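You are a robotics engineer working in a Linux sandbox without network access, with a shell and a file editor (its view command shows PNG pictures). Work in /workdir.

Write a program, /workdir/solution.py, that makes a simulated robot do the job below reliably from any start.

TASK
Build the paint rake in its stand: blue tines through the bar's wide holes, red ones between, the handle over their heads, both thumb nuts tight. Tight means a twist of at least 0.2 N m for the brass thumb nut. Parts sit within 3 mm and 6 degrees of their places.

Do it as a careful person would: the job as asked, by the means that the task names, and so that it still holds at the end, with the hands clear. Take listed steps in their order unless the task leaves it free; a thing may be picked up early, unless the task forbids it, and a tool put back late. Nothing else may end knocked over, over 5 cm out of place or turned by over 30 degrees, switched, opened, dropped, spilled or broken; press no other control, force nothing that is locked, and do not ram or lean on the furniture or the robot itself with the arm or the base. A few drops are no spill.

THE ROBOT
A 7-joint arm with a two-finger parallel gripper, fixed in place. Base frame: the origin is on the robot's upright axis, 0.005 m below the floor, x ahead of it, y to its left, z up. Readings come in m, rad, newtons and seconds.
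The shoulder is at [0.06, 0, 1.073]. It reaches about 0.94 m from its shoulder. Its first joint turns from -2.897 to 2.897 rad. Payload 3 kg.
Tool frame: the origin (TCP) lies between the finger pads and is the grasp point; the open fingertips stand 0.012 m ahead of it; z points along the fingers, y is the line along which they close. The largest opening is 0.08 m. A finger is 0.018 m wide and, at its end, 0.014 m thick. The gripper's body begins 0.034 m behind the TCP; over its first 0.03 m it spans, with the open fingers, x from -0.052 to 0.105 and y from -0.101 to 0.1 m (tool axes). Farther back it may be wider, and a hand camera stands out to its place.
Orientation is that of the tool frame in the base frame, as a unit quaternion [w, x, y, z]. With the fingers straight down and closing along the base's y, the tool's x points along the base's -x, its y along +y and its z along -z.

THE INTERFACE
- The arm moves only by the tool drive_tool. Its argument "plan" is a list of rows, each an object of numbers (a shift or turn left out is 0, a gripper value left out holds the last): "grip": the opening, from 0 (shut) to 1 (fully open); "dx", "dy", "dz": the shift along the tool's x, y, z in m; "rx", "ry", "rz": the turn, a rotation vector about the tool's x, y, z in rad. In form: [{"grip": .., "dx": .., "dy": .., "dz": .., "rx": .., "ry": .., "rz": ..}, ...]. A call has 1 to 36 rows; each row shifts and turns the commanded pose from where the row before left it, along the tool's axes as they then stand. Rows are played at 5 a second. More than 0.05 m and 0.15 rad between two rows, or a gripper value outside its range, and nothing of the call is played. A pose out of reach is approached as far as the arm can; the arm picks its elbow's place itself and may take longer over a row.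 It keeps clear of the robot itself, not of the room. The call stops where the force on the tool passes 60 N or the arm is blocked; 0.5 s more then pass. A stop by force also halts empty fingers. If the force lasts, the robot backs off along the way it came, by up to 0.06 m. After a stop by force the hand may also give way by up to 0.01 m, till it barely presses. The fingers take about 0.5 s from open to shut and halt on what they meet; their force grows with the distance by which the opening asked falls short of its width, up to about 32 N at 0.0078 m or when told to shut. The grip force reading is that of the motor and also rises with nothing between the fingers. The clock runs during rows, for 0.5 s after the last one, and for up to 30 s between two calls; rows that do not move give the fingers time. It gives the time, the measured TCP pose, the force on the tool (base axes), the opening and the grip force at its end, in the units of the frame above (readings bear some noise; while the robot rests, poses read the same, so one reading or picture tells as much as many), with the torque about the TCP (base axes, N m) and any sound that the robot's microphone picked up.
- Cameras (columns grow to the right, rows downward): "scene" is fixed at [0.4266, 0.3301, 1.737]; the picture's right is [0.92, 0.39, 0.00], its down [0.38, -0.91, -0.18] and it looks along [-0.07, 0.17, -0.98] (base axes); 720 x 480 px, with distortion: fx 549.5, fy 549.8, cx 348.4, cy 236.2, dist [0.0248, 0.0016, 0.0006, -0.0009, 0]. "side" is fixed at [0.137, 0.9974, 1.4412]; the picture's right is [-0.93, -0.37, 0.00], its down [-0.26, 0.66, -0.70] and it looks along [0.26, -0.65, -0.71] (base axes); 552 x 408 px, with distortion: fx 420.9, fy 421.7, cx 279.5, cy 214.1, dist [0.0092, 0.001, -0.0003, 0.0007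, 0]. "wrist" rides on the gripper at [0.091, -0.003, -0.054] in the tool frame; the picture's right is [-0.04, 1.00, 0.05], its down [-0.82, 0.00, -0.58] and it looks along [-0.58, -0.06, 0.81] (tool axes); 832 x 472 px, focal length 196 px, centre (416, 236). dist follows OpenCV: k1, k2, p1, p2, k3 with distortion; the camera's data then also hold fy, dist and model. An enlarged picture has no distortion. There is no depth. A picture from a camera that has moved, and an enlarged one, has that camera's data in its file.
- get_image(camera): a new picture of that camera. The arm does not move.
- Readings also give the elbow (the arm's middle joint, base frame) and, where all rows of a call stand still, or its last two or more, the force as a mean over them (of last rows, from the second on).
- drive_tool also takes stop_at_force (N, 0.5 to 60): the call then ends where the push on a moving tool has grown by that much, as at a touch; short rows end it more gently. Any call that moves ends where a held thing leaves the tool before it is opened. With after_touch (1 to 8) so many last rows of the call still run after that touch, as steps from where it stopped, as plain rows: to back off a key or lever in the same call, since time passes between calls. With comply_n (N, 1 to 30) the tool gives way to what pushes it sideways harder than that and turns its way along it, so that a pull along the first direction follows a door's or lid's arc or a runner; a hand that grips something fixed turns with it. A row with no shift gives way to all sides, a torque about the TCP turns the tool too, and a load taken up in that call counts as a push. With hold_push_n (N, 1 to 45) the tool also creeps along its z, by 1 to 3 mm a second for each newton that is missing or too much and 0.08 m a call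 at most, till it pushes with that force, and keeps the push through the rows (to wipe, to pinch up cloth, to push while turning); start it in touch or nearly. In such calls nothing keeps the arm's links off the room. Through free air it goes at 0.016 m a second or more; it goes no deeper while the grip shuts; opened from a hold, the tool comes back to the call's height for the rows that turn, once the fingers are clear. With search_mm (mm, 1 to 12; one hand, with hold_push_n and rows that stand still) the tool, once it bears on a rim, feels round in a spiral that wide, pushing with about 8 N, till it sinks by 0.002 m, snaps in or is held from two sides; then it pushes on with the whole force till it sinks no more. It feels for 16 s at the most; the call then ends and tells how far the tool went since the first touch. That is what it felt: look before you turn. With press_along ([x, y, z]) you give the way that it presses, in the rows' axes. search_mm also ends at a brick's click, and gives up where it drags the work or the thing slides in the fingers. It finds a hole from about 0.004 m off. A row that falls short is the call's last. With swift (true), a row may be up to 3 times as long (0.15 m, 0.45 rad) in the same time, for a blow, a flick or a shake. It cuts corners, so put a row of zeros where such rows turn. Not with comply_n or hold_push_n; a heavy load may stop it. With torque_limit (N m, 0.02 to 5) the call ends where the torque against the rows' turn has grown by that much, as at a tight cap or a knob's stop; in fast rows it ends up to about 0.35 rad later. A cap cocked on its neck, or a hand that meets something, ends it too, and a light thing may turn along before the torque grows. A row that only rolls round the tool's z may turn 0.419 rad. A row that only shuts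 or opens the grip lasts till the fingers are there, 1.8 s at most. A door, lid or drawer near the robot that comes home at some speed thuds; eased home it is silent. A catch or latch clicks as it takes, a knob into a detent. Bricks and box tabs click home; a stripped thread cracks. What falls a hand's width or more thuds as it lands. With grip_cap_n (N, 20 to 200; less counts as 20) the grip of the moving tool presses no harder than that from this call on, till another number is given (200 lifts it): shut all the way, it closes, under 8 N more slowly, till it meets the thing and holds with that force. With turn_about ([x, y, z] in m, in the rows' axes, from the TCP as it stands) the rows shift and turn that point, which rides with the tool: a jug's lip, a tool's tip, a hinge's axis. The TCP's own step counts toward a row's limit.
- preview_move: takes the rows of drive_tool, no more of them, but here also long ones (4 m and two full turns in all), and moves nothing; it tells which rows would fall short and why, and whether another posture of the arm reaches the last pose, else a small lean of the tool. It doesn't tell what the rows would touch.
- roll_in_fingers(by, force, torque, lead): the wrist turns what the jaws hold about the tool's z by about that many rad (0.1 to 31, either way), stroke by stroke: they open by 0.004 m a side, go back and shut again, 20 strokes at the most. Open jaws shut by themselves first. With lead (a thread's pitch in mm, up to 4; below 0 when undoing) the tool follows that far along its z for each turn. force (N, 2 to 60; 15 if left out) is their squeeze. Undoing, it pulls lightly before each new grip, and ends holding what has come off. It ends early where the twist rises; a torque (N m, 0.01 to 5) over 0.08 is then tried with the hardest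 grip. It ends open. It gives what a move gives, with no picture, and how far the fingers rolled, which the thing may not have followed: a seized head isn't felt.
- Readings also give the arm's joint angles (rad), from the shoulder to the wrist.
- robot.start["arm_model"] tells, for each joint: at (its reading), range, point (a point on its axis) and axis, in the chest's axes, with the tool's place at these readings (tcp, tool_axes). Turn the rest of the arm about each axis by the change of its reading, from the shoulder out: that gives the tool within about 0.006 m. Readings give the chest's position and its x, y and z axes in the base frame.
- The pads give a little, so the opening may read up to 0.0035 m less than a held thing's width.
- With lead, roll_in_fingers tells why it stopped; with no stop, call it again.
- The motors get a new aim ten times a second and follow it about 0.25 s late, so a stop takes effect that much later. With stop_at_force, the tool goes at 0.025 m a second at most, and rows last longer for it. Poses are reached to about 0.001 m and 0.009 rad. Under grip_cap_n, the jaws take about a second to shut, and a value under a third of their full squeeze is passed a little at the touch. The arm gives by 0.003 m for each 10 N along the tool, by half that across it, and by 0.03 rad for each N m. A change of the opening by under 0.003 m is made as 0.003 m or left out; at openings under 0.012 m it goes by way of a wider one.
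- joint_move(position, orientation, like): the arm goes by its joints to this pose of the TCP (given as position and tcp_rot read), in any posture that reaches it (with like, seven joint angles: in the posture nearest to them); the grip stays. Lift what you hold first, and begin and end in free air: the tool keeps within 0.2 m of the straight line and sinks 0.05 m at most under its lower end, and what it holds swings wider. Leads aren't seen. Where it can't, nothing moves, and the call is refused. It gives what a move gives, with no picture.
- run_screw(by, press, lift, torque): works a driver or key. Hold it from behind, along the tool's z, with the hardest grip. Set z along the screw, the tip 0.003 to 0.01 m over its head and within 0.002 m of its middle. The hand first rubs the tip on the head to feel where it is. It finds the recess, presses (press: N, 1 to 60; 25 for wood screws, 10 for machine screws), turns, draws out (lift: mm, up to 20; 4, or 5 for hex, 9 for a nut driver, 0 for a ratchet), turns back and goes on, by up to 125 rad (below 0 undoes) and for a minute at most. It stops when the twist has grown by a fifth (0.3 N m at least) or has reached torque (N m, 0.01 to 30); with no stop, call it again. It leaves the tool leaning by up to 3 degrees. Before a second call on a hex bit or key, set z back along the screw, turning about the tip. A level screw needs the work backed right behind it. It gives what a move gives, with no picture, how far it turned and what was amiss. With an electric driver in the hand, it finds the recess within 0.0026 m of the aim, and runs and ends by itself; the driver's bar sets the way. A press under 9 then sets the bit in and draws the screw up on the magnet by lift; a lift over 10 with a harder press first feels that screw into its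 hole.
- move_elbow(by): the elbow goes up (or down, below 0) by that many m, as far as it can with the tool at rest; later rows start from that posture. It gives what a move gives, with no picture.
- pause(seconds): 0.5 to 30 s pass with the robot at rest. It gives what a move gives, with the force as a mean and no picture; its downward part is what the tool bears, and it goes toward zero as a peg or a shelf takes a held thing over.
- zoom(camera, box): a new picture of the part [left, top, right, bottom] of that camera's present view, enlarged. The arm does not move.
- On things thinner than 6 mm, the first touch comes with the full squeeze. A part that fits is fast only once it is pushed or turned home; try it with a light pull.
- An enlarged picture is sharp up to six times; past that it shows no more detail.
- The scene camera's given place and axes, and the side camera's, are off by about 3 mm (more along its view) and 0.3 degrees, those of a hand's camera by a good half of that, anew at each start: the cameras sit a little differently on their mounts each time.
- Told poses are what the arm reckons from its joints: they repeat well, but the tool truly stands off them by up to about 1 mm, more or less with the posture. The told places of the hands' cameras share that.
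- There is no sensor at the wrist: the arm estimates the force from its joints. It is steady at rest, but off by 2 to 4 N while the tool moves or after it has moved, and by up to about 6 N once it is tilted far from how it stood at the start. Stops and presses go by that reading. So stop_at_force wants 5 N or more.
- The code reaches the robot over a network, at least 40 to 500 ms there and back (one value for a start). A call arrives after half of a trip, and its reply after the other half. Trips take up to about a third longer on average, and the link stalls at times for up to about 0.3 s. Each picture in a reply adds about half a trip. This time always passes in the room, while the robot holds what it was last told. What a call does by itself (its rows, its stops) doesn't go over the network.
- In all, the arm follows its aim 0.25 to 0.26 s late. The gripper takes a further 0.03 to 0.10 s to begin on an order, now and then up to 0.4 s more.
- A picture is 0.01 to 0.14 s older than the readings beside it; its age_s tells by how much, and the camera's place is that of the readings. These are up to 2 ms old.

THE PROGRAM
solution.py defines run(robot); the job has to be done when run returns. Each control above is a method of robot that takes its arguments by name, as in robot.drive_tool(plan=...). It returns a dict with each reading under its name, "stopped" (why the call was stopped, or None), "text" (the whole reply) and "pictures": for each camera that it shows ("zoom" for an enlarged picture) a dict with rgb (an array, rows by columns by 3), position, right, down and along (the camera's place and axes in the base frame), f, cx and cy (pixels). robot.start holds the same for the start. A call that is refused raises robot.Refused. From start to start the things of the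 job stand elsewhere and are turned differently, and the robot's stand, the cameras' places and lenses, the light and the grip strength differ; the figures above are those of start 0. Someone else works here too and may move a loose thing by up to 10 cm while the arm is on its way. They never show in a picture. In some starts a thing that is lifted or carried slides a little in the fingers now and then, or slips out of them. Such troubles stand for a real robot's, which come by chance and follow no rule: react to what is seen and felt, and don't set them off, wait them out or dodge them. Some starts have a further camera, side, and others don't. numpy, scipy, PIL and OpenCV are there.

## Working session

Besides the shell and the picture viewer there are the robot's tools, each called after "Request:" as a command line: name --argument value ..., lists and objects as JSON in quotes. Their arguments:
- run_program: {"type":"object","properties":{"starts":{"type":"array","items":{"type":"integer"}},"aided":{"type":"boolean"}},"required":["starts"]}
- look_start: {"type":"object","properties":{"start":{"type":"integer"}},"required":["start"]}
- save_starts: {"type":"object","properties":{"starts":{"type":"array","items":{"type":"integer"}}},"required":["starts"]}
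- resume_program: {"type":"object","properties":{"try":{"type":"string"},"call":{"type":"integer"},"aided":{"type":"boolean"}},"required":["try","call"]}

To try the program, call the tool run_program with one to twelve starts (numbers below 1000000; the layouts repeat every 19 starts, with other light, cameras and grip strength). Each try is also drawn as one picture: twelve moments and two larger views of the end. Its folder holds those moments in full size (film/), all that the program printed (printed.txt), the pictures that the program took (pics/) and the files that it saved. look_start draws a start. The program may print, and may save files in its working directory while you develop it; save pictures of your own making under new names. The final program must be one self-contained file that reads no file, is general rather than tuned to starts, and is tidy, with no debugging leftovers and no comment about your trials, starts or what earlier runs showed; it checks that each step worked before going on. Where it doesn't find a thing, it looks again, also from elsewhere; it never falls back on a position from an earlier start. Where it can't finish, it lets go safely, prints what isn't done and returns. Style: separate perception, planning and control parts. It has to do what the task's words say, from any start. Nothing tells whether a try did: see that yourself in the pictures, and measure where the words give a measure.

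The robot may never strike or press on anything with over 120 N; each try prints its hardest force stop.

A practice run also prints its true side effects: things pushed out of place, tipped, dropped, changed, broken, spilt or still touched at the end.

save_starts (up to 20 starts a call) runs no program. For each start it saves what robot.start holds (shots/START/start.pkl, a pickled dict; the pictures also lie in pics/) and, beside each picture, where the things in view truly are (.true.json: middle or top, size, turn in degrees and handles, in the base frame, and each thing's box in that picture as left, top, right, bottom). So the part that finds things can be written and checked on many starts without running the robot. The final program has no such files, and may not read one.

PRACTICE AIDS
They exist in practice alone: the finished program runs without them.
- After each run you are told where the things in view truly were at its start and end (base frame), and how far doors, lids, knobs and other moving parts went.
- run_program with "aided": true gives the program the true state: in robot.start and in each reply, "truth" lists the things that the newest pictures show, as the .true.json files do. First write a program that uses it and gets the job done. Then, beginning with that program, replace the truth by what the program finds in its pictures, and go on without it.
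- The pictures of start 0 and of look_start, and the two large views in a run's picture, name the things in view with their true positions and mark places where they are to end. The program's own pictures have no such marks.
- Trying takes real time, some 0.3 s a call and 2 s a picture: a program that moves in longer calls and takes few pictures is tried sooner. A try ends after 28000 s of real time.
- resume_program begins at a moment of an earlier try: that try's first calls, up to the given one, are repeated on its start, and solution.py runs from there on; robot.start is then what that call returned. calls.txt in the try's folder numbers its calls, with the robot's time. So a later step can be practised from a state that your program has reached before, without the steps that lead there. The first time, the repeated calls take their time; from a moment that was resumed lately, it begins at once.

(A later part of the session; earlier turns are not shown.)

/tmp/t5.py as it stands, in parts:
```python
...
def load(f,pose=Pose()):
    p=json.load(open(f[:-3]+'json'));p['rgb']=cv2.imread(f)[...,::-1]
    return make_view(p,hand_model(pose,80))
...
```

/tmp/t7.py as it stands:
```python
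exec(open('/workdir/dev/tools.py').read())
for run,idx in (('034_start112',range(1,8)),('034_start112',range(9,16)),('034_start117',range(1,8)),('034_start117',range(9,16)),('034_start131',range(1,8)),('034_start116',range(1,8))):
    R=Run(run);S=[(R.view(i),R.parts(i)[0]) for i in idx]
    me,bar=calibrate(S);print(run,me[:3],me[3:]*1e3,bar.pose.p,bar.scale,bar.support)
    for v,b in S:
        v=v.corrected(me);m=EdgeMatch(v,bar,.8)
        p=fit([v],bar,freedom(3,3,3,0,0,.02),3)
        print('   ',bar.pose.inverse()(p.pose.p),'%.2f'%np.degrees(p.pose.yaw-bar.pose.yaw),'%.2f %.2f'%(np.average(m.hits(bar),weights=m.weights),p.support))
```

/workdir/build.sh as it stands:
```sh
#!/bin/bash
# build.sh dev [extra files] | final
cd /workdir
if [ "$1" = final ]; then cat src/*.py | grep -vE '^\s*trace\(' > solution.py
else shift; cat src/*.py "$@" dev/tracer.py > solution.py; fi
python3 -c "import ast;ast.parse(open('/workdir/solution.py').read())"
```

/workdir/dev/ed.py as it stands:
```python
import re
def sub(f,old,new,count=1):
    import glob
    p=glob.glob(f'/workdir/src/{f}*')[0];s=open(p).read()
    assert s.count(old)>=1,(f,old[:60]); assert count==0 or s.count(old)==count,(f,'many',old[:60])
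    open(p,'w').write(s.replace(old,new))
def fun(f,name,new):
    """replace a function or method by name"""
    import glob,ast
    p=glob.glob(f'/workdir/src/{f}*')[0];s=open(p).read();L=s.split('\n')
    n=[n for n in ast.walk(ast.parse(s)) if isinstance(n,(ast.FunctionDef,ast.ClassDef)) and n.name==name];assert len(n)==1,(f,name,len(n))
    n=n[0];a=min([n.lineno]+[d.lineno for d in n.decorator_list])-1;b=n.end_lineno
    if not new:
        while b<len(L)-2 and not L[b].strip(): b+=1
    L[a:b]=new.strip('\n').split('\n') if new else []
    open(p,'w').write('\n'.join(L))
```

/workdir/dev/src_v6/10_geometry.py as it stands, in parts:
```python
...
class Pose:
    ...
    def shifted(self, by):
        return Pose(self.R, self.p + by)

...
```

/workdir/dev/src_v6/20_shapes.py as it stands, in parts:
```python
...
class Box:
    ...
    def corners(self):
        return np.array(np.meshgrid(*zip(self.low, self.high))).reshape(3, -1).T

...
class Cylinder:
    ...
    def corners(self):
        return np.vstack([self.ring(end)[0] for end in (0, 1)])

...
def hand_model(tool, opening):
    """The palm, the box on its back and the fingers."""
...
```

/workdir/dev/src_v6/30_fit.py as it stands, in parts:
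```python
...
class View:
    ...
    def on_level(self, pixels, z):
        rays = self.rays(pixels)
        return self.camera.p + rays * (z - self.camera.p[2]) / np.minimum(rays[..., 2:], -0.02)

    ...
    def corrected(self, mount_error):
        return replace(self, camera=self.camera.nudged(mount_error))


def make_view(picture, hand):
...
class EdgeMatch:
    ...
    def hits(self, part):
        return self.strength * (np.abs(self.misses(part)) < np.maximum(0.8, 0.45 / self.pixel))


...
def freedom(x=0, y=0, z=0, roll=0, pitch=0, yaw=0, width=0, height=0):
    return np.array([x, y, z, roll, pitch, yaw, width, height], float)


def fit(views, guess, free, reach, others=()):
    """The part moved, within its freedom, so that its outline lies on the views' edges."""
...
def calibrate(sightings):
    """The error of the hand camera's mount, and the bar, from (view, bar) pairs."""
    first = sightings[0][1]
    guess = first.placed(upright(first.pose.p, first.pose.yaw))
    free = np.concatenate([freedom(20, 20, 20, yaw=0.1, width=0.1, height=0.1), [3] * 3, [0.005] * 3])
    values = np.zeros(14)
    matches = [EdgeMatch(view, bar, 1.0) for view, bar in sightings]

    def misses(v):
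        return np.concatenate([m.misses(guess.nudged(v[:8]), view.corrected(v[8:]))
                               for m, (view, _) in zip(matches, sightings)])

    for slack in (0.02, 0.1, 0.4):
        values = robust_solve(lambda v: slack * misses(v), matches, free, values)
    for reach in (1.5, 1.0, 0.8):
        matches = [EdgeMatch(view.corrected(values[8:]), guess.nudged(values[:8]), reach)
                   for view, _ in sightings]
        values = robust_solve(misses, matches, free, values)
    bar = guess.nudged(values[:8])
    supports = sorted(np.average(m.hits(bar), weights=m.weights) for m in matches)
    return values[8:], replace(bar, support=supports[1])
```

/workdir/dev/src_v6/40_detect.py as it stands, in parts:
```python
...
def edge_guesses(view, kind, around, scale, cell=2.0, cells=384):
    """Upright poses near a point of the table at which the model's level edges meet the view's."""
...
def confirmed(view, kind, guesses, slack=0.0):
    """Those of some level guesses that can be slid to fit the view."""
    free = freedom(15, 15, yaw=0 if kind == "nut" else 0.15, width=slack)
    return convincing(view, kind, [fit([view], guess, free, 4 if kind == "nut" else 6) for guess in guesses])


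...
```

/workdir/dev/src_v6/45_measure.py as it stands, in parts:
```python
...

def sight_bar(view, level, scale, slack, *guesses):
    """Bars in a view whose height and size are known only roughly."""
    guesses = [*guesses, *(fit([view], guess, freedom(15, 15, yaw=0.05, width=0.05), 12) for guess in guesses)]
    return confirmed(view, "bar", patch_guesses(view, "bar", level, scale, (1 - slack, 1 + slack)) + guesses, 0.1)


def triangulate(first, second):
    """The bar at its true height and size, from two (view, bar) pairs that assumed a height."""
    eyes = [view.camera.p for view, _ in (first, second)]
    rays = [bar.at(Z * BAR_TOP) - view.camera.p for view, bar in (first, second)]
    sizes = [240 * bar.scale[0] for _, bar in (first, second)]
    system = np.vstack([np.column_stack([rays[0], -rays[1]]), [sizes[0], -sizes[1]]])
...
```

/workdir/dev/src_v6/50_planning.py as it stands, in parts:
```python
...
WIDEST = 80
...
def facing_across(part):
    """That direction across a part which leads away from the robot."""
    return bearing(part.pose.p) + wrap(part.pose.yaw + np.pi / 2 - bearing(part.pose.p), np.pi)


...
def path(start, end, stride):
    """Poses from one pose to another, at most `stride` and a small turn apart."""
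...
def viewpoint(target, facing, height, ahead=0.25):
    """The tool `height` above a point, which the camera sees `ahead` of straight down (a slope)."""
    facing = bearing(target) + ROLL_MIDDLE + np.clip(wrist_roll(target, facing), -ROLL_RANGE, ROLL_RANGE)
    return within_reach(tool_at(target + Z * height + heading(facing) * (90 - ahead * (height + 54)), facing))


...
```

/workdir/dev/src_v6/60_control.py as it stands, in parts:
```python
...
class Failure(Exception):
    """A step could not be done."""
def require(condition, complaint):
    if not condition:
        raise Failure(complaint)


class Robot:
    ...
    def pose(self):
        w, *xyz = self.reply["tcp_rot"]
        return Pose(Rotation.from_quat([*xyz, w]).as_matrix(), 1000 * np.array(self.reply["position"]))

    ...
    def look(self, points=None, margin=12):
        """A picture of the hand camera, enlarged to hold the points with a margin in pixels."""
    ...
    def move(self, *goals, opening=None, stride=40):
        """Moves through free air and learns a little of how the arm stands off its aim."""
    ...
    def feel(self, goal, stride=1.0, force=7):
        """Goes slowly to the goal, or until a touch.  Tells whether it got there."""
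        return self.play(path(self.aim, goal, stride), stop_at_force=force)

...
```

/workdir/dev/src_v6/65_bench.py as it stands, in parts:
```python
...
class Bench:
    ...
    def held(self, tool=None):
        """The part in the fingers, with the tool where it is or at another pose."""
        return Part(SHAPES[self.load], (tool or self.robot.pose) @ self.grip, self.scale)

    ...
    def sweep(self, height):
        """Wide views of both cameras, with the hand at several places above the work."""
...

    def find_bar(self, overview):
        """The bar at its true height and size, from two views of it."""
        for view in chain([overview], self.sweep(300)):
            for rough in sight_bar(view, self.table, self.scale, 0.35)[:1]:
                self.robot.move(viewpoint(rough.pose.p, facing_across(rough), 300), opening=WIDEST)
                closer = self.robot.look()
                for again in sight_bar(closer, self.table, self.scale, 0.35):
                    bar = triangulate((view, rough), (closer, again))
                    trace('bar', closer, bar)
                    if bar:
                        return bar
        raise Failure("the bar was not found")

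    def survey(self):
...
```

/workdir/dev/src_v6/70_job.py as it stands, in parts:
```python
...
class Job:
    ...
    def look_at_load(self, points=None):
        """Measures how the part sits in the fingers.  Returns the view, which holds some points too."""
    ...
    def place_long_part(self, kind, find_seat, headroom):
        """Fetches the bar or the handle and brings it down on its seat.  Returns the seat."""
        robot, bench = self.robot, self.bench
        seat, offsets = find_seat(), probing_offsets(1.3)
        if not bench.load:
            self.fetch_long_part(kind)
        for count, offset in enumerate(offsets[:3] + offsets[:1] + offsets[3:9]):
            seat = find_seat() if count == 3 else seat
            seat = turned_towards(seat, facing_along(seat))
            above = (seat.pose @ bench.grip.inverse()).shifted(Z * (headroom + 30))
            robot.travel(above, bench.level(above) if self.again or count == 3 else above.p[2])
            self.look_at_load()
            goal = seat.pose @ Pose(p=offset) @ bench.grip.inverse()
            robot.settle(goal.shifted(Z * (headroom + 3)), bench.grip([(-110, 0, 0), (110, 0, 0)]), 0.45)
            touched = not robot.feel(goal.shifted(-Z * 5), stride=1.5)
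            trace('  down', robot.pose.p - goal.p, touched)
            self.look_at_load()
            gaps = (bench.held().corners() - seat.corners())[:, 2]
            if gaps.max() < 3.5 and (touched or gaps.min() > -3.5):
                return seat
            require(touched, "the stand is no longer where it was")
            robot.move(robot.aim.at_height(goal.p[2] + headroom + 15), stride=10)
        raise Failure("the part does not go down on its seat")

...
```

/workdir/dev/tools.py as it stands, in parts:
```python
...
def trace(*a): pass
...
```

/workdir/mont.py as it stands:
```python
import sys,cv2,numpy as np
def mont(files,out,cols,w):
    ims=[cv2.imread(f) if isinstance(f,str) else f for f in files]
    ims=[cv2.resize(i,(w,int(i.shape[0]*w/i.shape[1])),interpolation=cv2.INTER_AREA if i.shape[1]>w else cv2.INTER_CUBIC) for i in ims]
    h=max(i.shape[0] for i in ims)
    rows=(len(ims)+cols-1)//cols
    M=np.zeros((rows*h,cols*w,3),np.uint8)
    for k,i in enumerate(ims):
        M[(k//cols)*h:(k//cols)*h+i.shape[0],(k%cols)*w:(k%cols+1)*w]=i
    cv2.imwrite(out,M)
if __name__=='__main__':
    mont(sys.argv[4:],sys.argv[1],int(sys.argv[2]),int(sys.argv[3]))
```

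```bash
cd /workdir && for s in 112 117 116; do for f in $(ls runs/034_start$s/pics/*zoom.json | head -15); do python3 -c "import json;print(json.load(open('$f')).get('age_s'),end=' ')"; done; echo; done; sed -n 1,32p runs/034_start112/log.txt | cut -c1-170;  sed -n 36,60p runs/034_start112/log.txt | cut -c1-170
```

```text
0.071 0.085 0.09 0.089 0.093 0.084 0.071 0.072 0.096 0.077 0.073 0.091 0.095 0.068 0.095 
0.024 0.021 0.029 0.024 0.019 0.019 0.047 0.034 0.035 0.033 0.041 0.049 0.023 0.017 0.037 
0.031 0.028 0.047 0.029 0.045 0.035 0.035 0.031 0.038 0.047 0.027 0.052 0.035 0.022 0.022 
  #1 pause 0 {'seconds': 0.5} t 1.10 [ 465.6  174.2 1145.3] F [0.0, -0.1, 0.1] Mz -0.02 open 80.10 0.00 q [0.03 2.27 0.02 1.24 0.4 ]
STEP finding the parts at call 2 real 2 cpu 0
  #4 drive 10  t 4.80 [ 399.2  496.  1145. ] F [0.5, -0.1, 0.5] Mz 0.13 open 80.10 0.00 q [ 0.34  1.72 -0.05  1.3   0.19]
      moved [-0.24  0.23  0.3 ] [2.88 3.42 2.74]
bar [pic 2 rec 0] <bar [388.3  502.16 801.28] yaw 136.46 tilt 0.0 sup 0.00>
  #6 drive 10  t 8.20 [367.6 511.  966.2] F [0.0, 0.4, 0.5] Mz 0.16 open 80.10 0.10 q [ 0.26  2.   -0.09  0.88  1.48]
      moved [ 0.3   0.33 -0.42] [ 0.    0.   -0.59]
  sighting [pic 3 rec 1] <bar [388.83 501.11 801.38] yaw 136.44 tilt 0.6 sup 0.88>
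  #8 drive 10  t 11.60 [496.2 454.4 966.3] F [0.8, 0.5, 0.1] Mz 0.09 open 80.10 0.10 q [ 0.34  1.87 -0.15  0.93  0.1 ]
      moved [-0.71 -1.12 -0.52] [ 3.67  1.58 -0.98]
  sighting [pic 4 rec 2] <bar [391.39 500.02 801.32] yaw 136.41 tilt 0.5 sup 0.98>
  #10 drive 4  t 13.80 [455.4 492.5 965.9] F [0.1, -1.0, 0.1] Mz -0.04 open 80.10 0.10 q [ 0.48  1.88  0.22  0.91 -0.12]
      moved [-0.22 -0.24 -0.22] [-4.09 -0.66 -1.94]
  sighting [pic 5 rec 3] <bar [390.61 500.25 801.31] yaw 136.39 tilt 0.3 sup 0.98>
  #12 drive 7  t 16.80 [375.9 568.3 965.9] F [1.0, 0.1, 1.2] Mz 0.05 open 80.10 0.00 q [ 0.29  1.66 -0.51  1.19  0.6 ]
      moved [-0.4  -0.47  0.04] [ 4.82 -0.38  2.78]
  sighting [pic 6 rec 4] <bar [387.12 501.3  801.35] yaw 136.53 tilt 0.4 sup 0.97>
  #14 drive 4  t 19.00 [335.5 605.6 965.9] F [0.8, 0.6, -0.3] Mz 0.08 open 80.10 0.00 q [ 0.41  1.71 -0.23  0.99  0.47]
      moved [ 0.39 -0.47 -0.12] [-3.68 -1.58  0.85]
  sighting [pic 7 rec 5] <bar [386.1  501.97 801.59] yaw 136.45 tilt 0.4 sup 0.96>
  #16 drive 10  t 22.30 [397.3 482.7 966.2] F [0.0, 0.0, 0.4] Mz 0.07 open 80.10 0.10 q [ 0.59  2.04 -0.21  0.87 -0.91]
      moved [-0.76  0.15 -0.42] [ 2.76  0.62 -1.84]
  sighting [pic 8 rec 6] <bar [389.87 498.62 801.53] yaw 136.38 tilt 0.6 sup 0.87>
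  #18 drive 10  t 25.70 [411.  503.6 965.8] F [0.9, 0.3, 0.8] Mz 0.00 open 80.10 0.00 q [ 0.74  1.93 -0.34  0.94 -2.02]
      moved [ 0.55  0.14 -0.02] [-1.93 -2.07  5.26]
  sighting [pic 9 rec 7] <bar [391.12 499.49 801.59] yaw 136.45 tilt 0.4 sup 0.99>
calibrated [-0.51  0.37 -0.43] [ 5.71  0.76 -9.96] <bar [389.84 499.95 796.48] yaw 136.94 tilt 0.0 sup 0.37> [103.75 103.75 102.8 ]
TROUBLE finding the parts the views of the bar disagree
  #20 drive 6  t 28.40 [410.9 503.6 965.8] F [0.9, 0.4, 0.8] Mz 0.01 open 80.10 0.20 q [ 0.74  1.93 -0.34  0.94 -2.02]
  #21 drive 2  t 29.50 [410.3 503.9 983. ] F [1.8, 0.1, -0.1] Mz 0.04 open 80.10 0.00 q [ 0.76  1.92 -0.32  0.97 -2.03]
AGAIN finding the parts at call 21 real 28 cpu 3
  #23 drive 27  t 36.20 [ 465.9  174.9 1145.3] F [0.3, 0.8, 0.0] Mz 0.11 open 80.10 0.00 q [ 0.53  2.26  0.22  1.27 -0.19]
  #28 drive 2  t 41.70 [ 399.3  495.9 1145.2] F [0.1, -0.3, 0.5] Mz 0.03 open 80.10 0.00 q [ 0.99  1.71 -0.18  1.31  0.28]
      moved [-0.24  0.1   0.1 ] [-1.58  3.67 -1.75]
bar [pic 14 rec 8] <bar [388.41 502.21 800.78] yaw 136.43 tilt 0.0 sup 0.00>
  #30 drive 10  t 45.10 [367.4 511.2 965.3] F [0.0, 0.1, 1.4] Mz 0.13 open 80.10 0.00 q [ 0.76  2.   -0.32  0.91  1.64]
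      moved [ 0.65  0.34 -0.02] [ 1.57 -2.35  2.75]
  sighting [pic 15 rec 9] <bar [388.69 500.58 800.88] yaw 136.46 tilt 0.5 sup 0.87>
  #32 drive 10  t 48.50 [495.8 454.1 966. ] F [1.8, -0.3, 0.1] Mz 0.11 open 80.10 0.00 q [ 0.89  1.85 -0.47  0.99  0.3 ]
      moved [-0.17 -0.97 -0.72] [-4.47  0.26  2.11]
  sighting [pic 16 rec 10] <bar [391.52 499.53 800.82] yaw 136.41 tilt 0.4 sup 0.97>
  #34 drive 4  t 50.80 [455.  492.5 965.3] F [0.4, 0.5, -0.2] Mz 0.07 open 80.10 0.10 q [ 1.03  1.88 -0.23  0.91  0.17]
      moved [0.13 0.06 0.  ] [ 0.44 -0.39 -4.34]
  sighting [pic 17 rec 11] <bar [389.91 499.48 800.81] yaw 136.40 tilt 0.3 sup 0.98>
  #36 drive 7  t 53.60 [375.1 568.1 965.4] F [0.1, 0.3, 0.5] Mz 0.02 open 80.10 0.10 q [ 0.71  1.64 -0.73  1.29  0.72]
      moved [ 0.43  0.01 -0.13] [2.19 1.24 6.45]
  sighting [pic 18 rec 12] <bar [387.17 501.33 800.86] yaw 136.53 tilt 0.3 sup 0.98>
  #38 drive 4  t 55.80 [335.6 605.9 965.3] F [0.1, 0.0, 1.2] Mz 0.05 open 80.10 0.10 q [ 0.86  1.69 -0.55  1.07  0.65]
      moved [ 0.27 -0.27 -0.02] [ 0.79 -1.84 -1.57]
  sighting [pic 19 rec 13] <bar [386.22 501.35 800.88] yaw 136.47 tilt 0.4 sup 0.97>
  #40 drive 10  t 59.10 [398.  481.9 965.3] F [0.8, 1.2, 0.2] Mz 0.01 open 80.10 0.10 q [ 1.18  2.01 -0.63  0.99 -0.64]
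      moved [ 0.26 -0.04 -0.02] [ 2.3  -3.83 -2.42]
  sighting [pic 20 rec 14] <bar [389.64 498.43 800.84] yaw 136.37 tilt 0.6 sup 0.88>
  #42 drive 10  t 62.60 [410.7 503.5 964.9] F [-0.2, 0.3, 0.3] Mz 0.07 open 80.10 0.00 q [ 1.29  1.88 -0.85  1.16 -1.72]
      moved [0.13 0.24 0.38] [ 0.    0.   -1.32]
  sighting [pic 21 rec 15] <bar [390.12 498.67 800.89] yaw 136.53 tilt 0.5 sup 0.97>
calibrated [-0.91 -0.35 -1.08] [ 3.33  2.65 -9.94] <bar [389.42 499.22 796.19] yaw 136.99 tilt 0.0 sup 0.74> [104.02 104.02 102.83]
```

```bash
cd /workdir && cat > /tmp/e.py <<'EOF'
import sys; sys.path.insert(0,'dev')
from ed import *
fun('45','sight_bar','''def sight_bar(view, level, scale, slack, *guesses):
    """Bars in a view whose height and size are known only roughly: by colour, or else by their edges."""
    def fitting(rough, patches=()):
        nearer = [fit([view], guess, freedom(15, 15, yaw=0.05, width=0.05), 12) for guess in rough]
        return confirmed(view, "bar", [*patches, *rough, *nearer], 0.1)

    bars = fitting(guesses, patch_guesses(view, "bar", level, scale, (1 - slack, 1 + slack)))
    for growth in sorted(np.arange(-slack, slack, 0.07), key=abs):
        bars = bars or fitting(edge_guesses(view, "bar", view.on_level(view.centre, level), scale * (1 + growth)))
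    return bars
''')
fun('65','find_bar','''    def find_bar(self, overview):
        """The bar at its true height and size, from two views of it."""
        for view in chain([overview], self.sweep(300)):
            for rough, ahead in product(sight_bar(view, self.table, self.scale, 0.35)[:1], (0.25, 0.55)):
                self.robot.move(viewpoint(rough.pose.p, facing_across(rough), 300, ahead), opening=WIDEST)
                closer = self.robot.look()
                for again in sight_bar(closer, self.table, self.scale, 0.35):
                    bar = triangulate((view, rough), (closer, again))
                    trace('bar', closer, bar)
                    if bar:
                        return bar
        raise Failure("the bar was not found")
''')
sub('30','''    supports = sorted(np.average(m.hits(bar), weights=m.weights) for m in matches)
''','''    supports = sorted(fit([view.corrected(values[8:])], bar, freedom(1, 1, 1), 1.5).support for view, _ in sightings)
''')
sub('70','''            touched = not robot.feel(goal.shifted(-Z * 5), stride=1.5)
            trace('  down', robot.pose.p - goal.p, touched)
            self.look_at_load()
            gaps = (bench.held().corners() - seat.corners())[:, 2]
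            if gaps.max() < 3.5 and (touched or gaps.min() > -3.5):
                return seat
            require(touched, "the stand is no longer where it was")
''','''            robot.feel(goal.shifted(-Z * 8), stride=1.5)
            trace('  down', robot.pose.p - goal.p)
            require(robot.holds, "the part slipped out of the fingers")
            require(robot.pose.p[2] > goal.p[2] - 5, "the stand is no longer where it was")
            if robot.pose.p[2] < goal.p[2] + 3.3:
                return seat
''')
EOF
python3 /tmp/e.py; cat > /tmp/t5.py <<'EOF'
exec(open('/workdir/dev/tools.py').read())
def load(f,pose=Pose()):
    p=json.load(open(f[:-3]+'json'));p['rgb']=cv2.imread(f)[...,::-1]
    return make_view(p,hand_model(pose,80))
pg=patch_guesses
for d in sorted(glob.glob('/workdir/runs/03[14]_*/pics/')):
    l=[x for x in open(d+'../log.txt') if x.startswith('  #1 ')][0]
    z=float(re.findall(r'\[([^\]]*)\]',l)[0].split()[2]);out=[]
    for f in ('003_scene.png','005_wrist.png')+(('008_wrist.png','014_wrist.png') if '129' in d else ()):
        v=load(d+f)
        patch_guesses=lambda *a,**k:[]
        t=time.time();b=sight_bar(v,z-300,np.ones(3),.35);out.append((v,b[0] if b else None,time.time()-t))
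    tri=triangulate(out[0][:2],out[1][:2]) if out[0][1] and out[1][1] else None
    print(d[-14:-6],[(b and round(b.support,2),round(t,1)) for v,b,t in out],tri and (tri.pose.p,tri.scale))
EOF
python3 /tmp/t5.py; python3 /tmp/t7.py | grep start
```

```text
start100 [(np.float64(0.89), 0.7), (np.float64(0.71), 0.7)] (array([308.61, 455.44, 859.85]), array([0.97, 0.97, 0.89]))
start101 [(np.float64(0.87), 0.7), (np.float64(0.89), 0.7)] (array([392.51, 495.87, 825.34]), array([1.02, 1.02, 1.11]))
start102 [(np.float64(0.99), 0.8), (np.float64(0.81), 0.7)] (array([438.5 , 334.31, 802.28]), array([1.03, 1.03, 1.04]))
start103 [(np.float64(0.95), 0.8), (np.float64(0.87), 0.7)] (array([322.68, 438.25, 880.05]), array([1.1 , 1.1 , 1.04]))
start104 [(np.float64(0.73), 0.7), (np.float64(0.92), 3.5)] None
start105 [(np.float64(0.99), 0.7), (np.float64(0.87), 2.1)] (array([374.06, 355.85, 880.11]), array([1.09, 1.09, 0.99]))
start106 [(np.float64(0.89), 0.7), (np.float64(0.88), 0.7)] (array([392.59, 304.56, 804.39]), array([0.98, 0.98, 0.98]))
start107 [(np.float64(0.88), 0.7), (np.float64(0.92), 0.7)] (array([486.27, 464.52, 789.78]), array([0.9, 0.9, 1. ]))
start108 [(np.float64(0.95), 0.7), (np.float64(0.88), 2.9)] (array([278.32, 557.58, 688.79]), array([0.91, 0.91, 0.95]))
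start109 [(np.float64(0.97), 0.8), (np.float64(0.89), 0.7)] (array([578.37, 253.47, 925.63]), array([1.01, 1.01, 0.93]))
start110 [(np.float64(0.96), 0.8), (np.float64(0.79), 0.7)] (array([445.54, 486.67, 714.1 ]), array([1.03, 1.03, 1.02]))
start111 [(np.float64(0.96), 0.8), (np.float64(0.76), 2.2)] (array([484.3 , 235.02, 793.88]), array([1.02, 1.02, 0.92]))
start112 [(np.float64(0.92), 0.7), (np.float64(0.81), 0.7)] (array([388.29, 502.15, 799.96]), array([1.03, 1.03, 1.13]))
start113 [(np.float64(0.76), 0.7), (np.float64(0.9), 0.7)] (array([320.26, 379.28, 775.3 ]), array([0.86, 0.86, 0.85]))
start114 [(np.float64(0.94), 0.7), (np.float64(0.88), 0.7)] (array([609.82, 336.88, 724.42]), array([0.91, 0.91, 0.87]))
start115 [(np.float64(0.99), 0.8), (np.float64(0.61), 0.7)] None
start116 [(np.float64(0.97), 0.7), (np.float64(0.88), 0.7)] (array([343.34, 526.75, 719.61]), array([0.93, 0.93, 0.91]))
start117 [(np.float64(0.87), 0.7), (np.float64(0.87), 0.7)] (array([344.1 , 417.5 , 800.89]), array([1.07, 1.07, 1.09]))
start118 [(np.float64(0.86), 0.7), (np.float64(0.86), 0.7)] (array([305.35, 556.28, 748.02]), array([0.95, 0.95, 0.95]))
start122 [(np.float64(0.93), 0.8), (np.float64(0.87), 0.7)] (array([321.92, 439.05, 879.78]), array([1.1 , 1.1 , 1.16]))
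start128 [(np.float64(0.95), 0.8), (np.float64(0.9), 0.7)] (array([576.91, 250.69, 920.35]), array([1.03, 1.03, 1.03]))
start129 [(np.float64(0.97), 0.8), (np.float64(0.89), 0.8), (None, 7.7), (None, 7.2)] (array([447.36, 485.29, 718.33]), array([1.02, 1.02, 1.01]))
start131 [(np.float64(0.98), 0.7), (np.float64(0.74), 0.7)] (array([389.11, 497.62, 808.06]), array([1.02, 1.02, 0.92]))
start132 [(np.float64(0.97), 0.8), (np.float64(0.76), 0.7)] (array([315.74, 381.29, 771.84]), array([0.88, 0.88, 0.86]))
034_start112 [-0.51  0.37 -0.43] [ 5.71  0.76 -9.96] [389.84 499.95 796.48] [1.04 1.04 1.03] 0.8767772511848341
034_start112 [-0.91 -0.35 -1.08] [ 3.33  2.65 -9.94] [389.42 499.22 796.19] [1.04 1.04 1.03] 0.8799368088467614
034_start117 [-2.03 -1.96  0.04] [-3.28  0.78  3.46] [345.6  417.83 790.37] [1.1  1.1  1.06] 0.8949447077409163
034_start117 [-2.01 -1.65 -0.49] [-2.89  1.33  2.38] [345.43 417.87 790.62] [1.1  1.1  1.07] 0.8941548183254344
034_start131 [-0.16 -0.35  0.74] [ 1.13  1.34 -2.14] [390.4  498.74 797.18] [1.04 1.04 1.03] 0.7306477093206951
034_start116 [ 0.58 -1.    0.63] [-0.86  0.69 -1.78] [342.61 526.53 720.66] [0.92 0.92 0.91] 0.9326465927099842
```

```bash
cd /workdir && cp -r src dev/src_v7 && ./build.sh final && python3 dev/undef.py; awk 'length>120' solution.py; ./build.sh dev; wc -l solution.py
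```

```text
2251 solution.py
```

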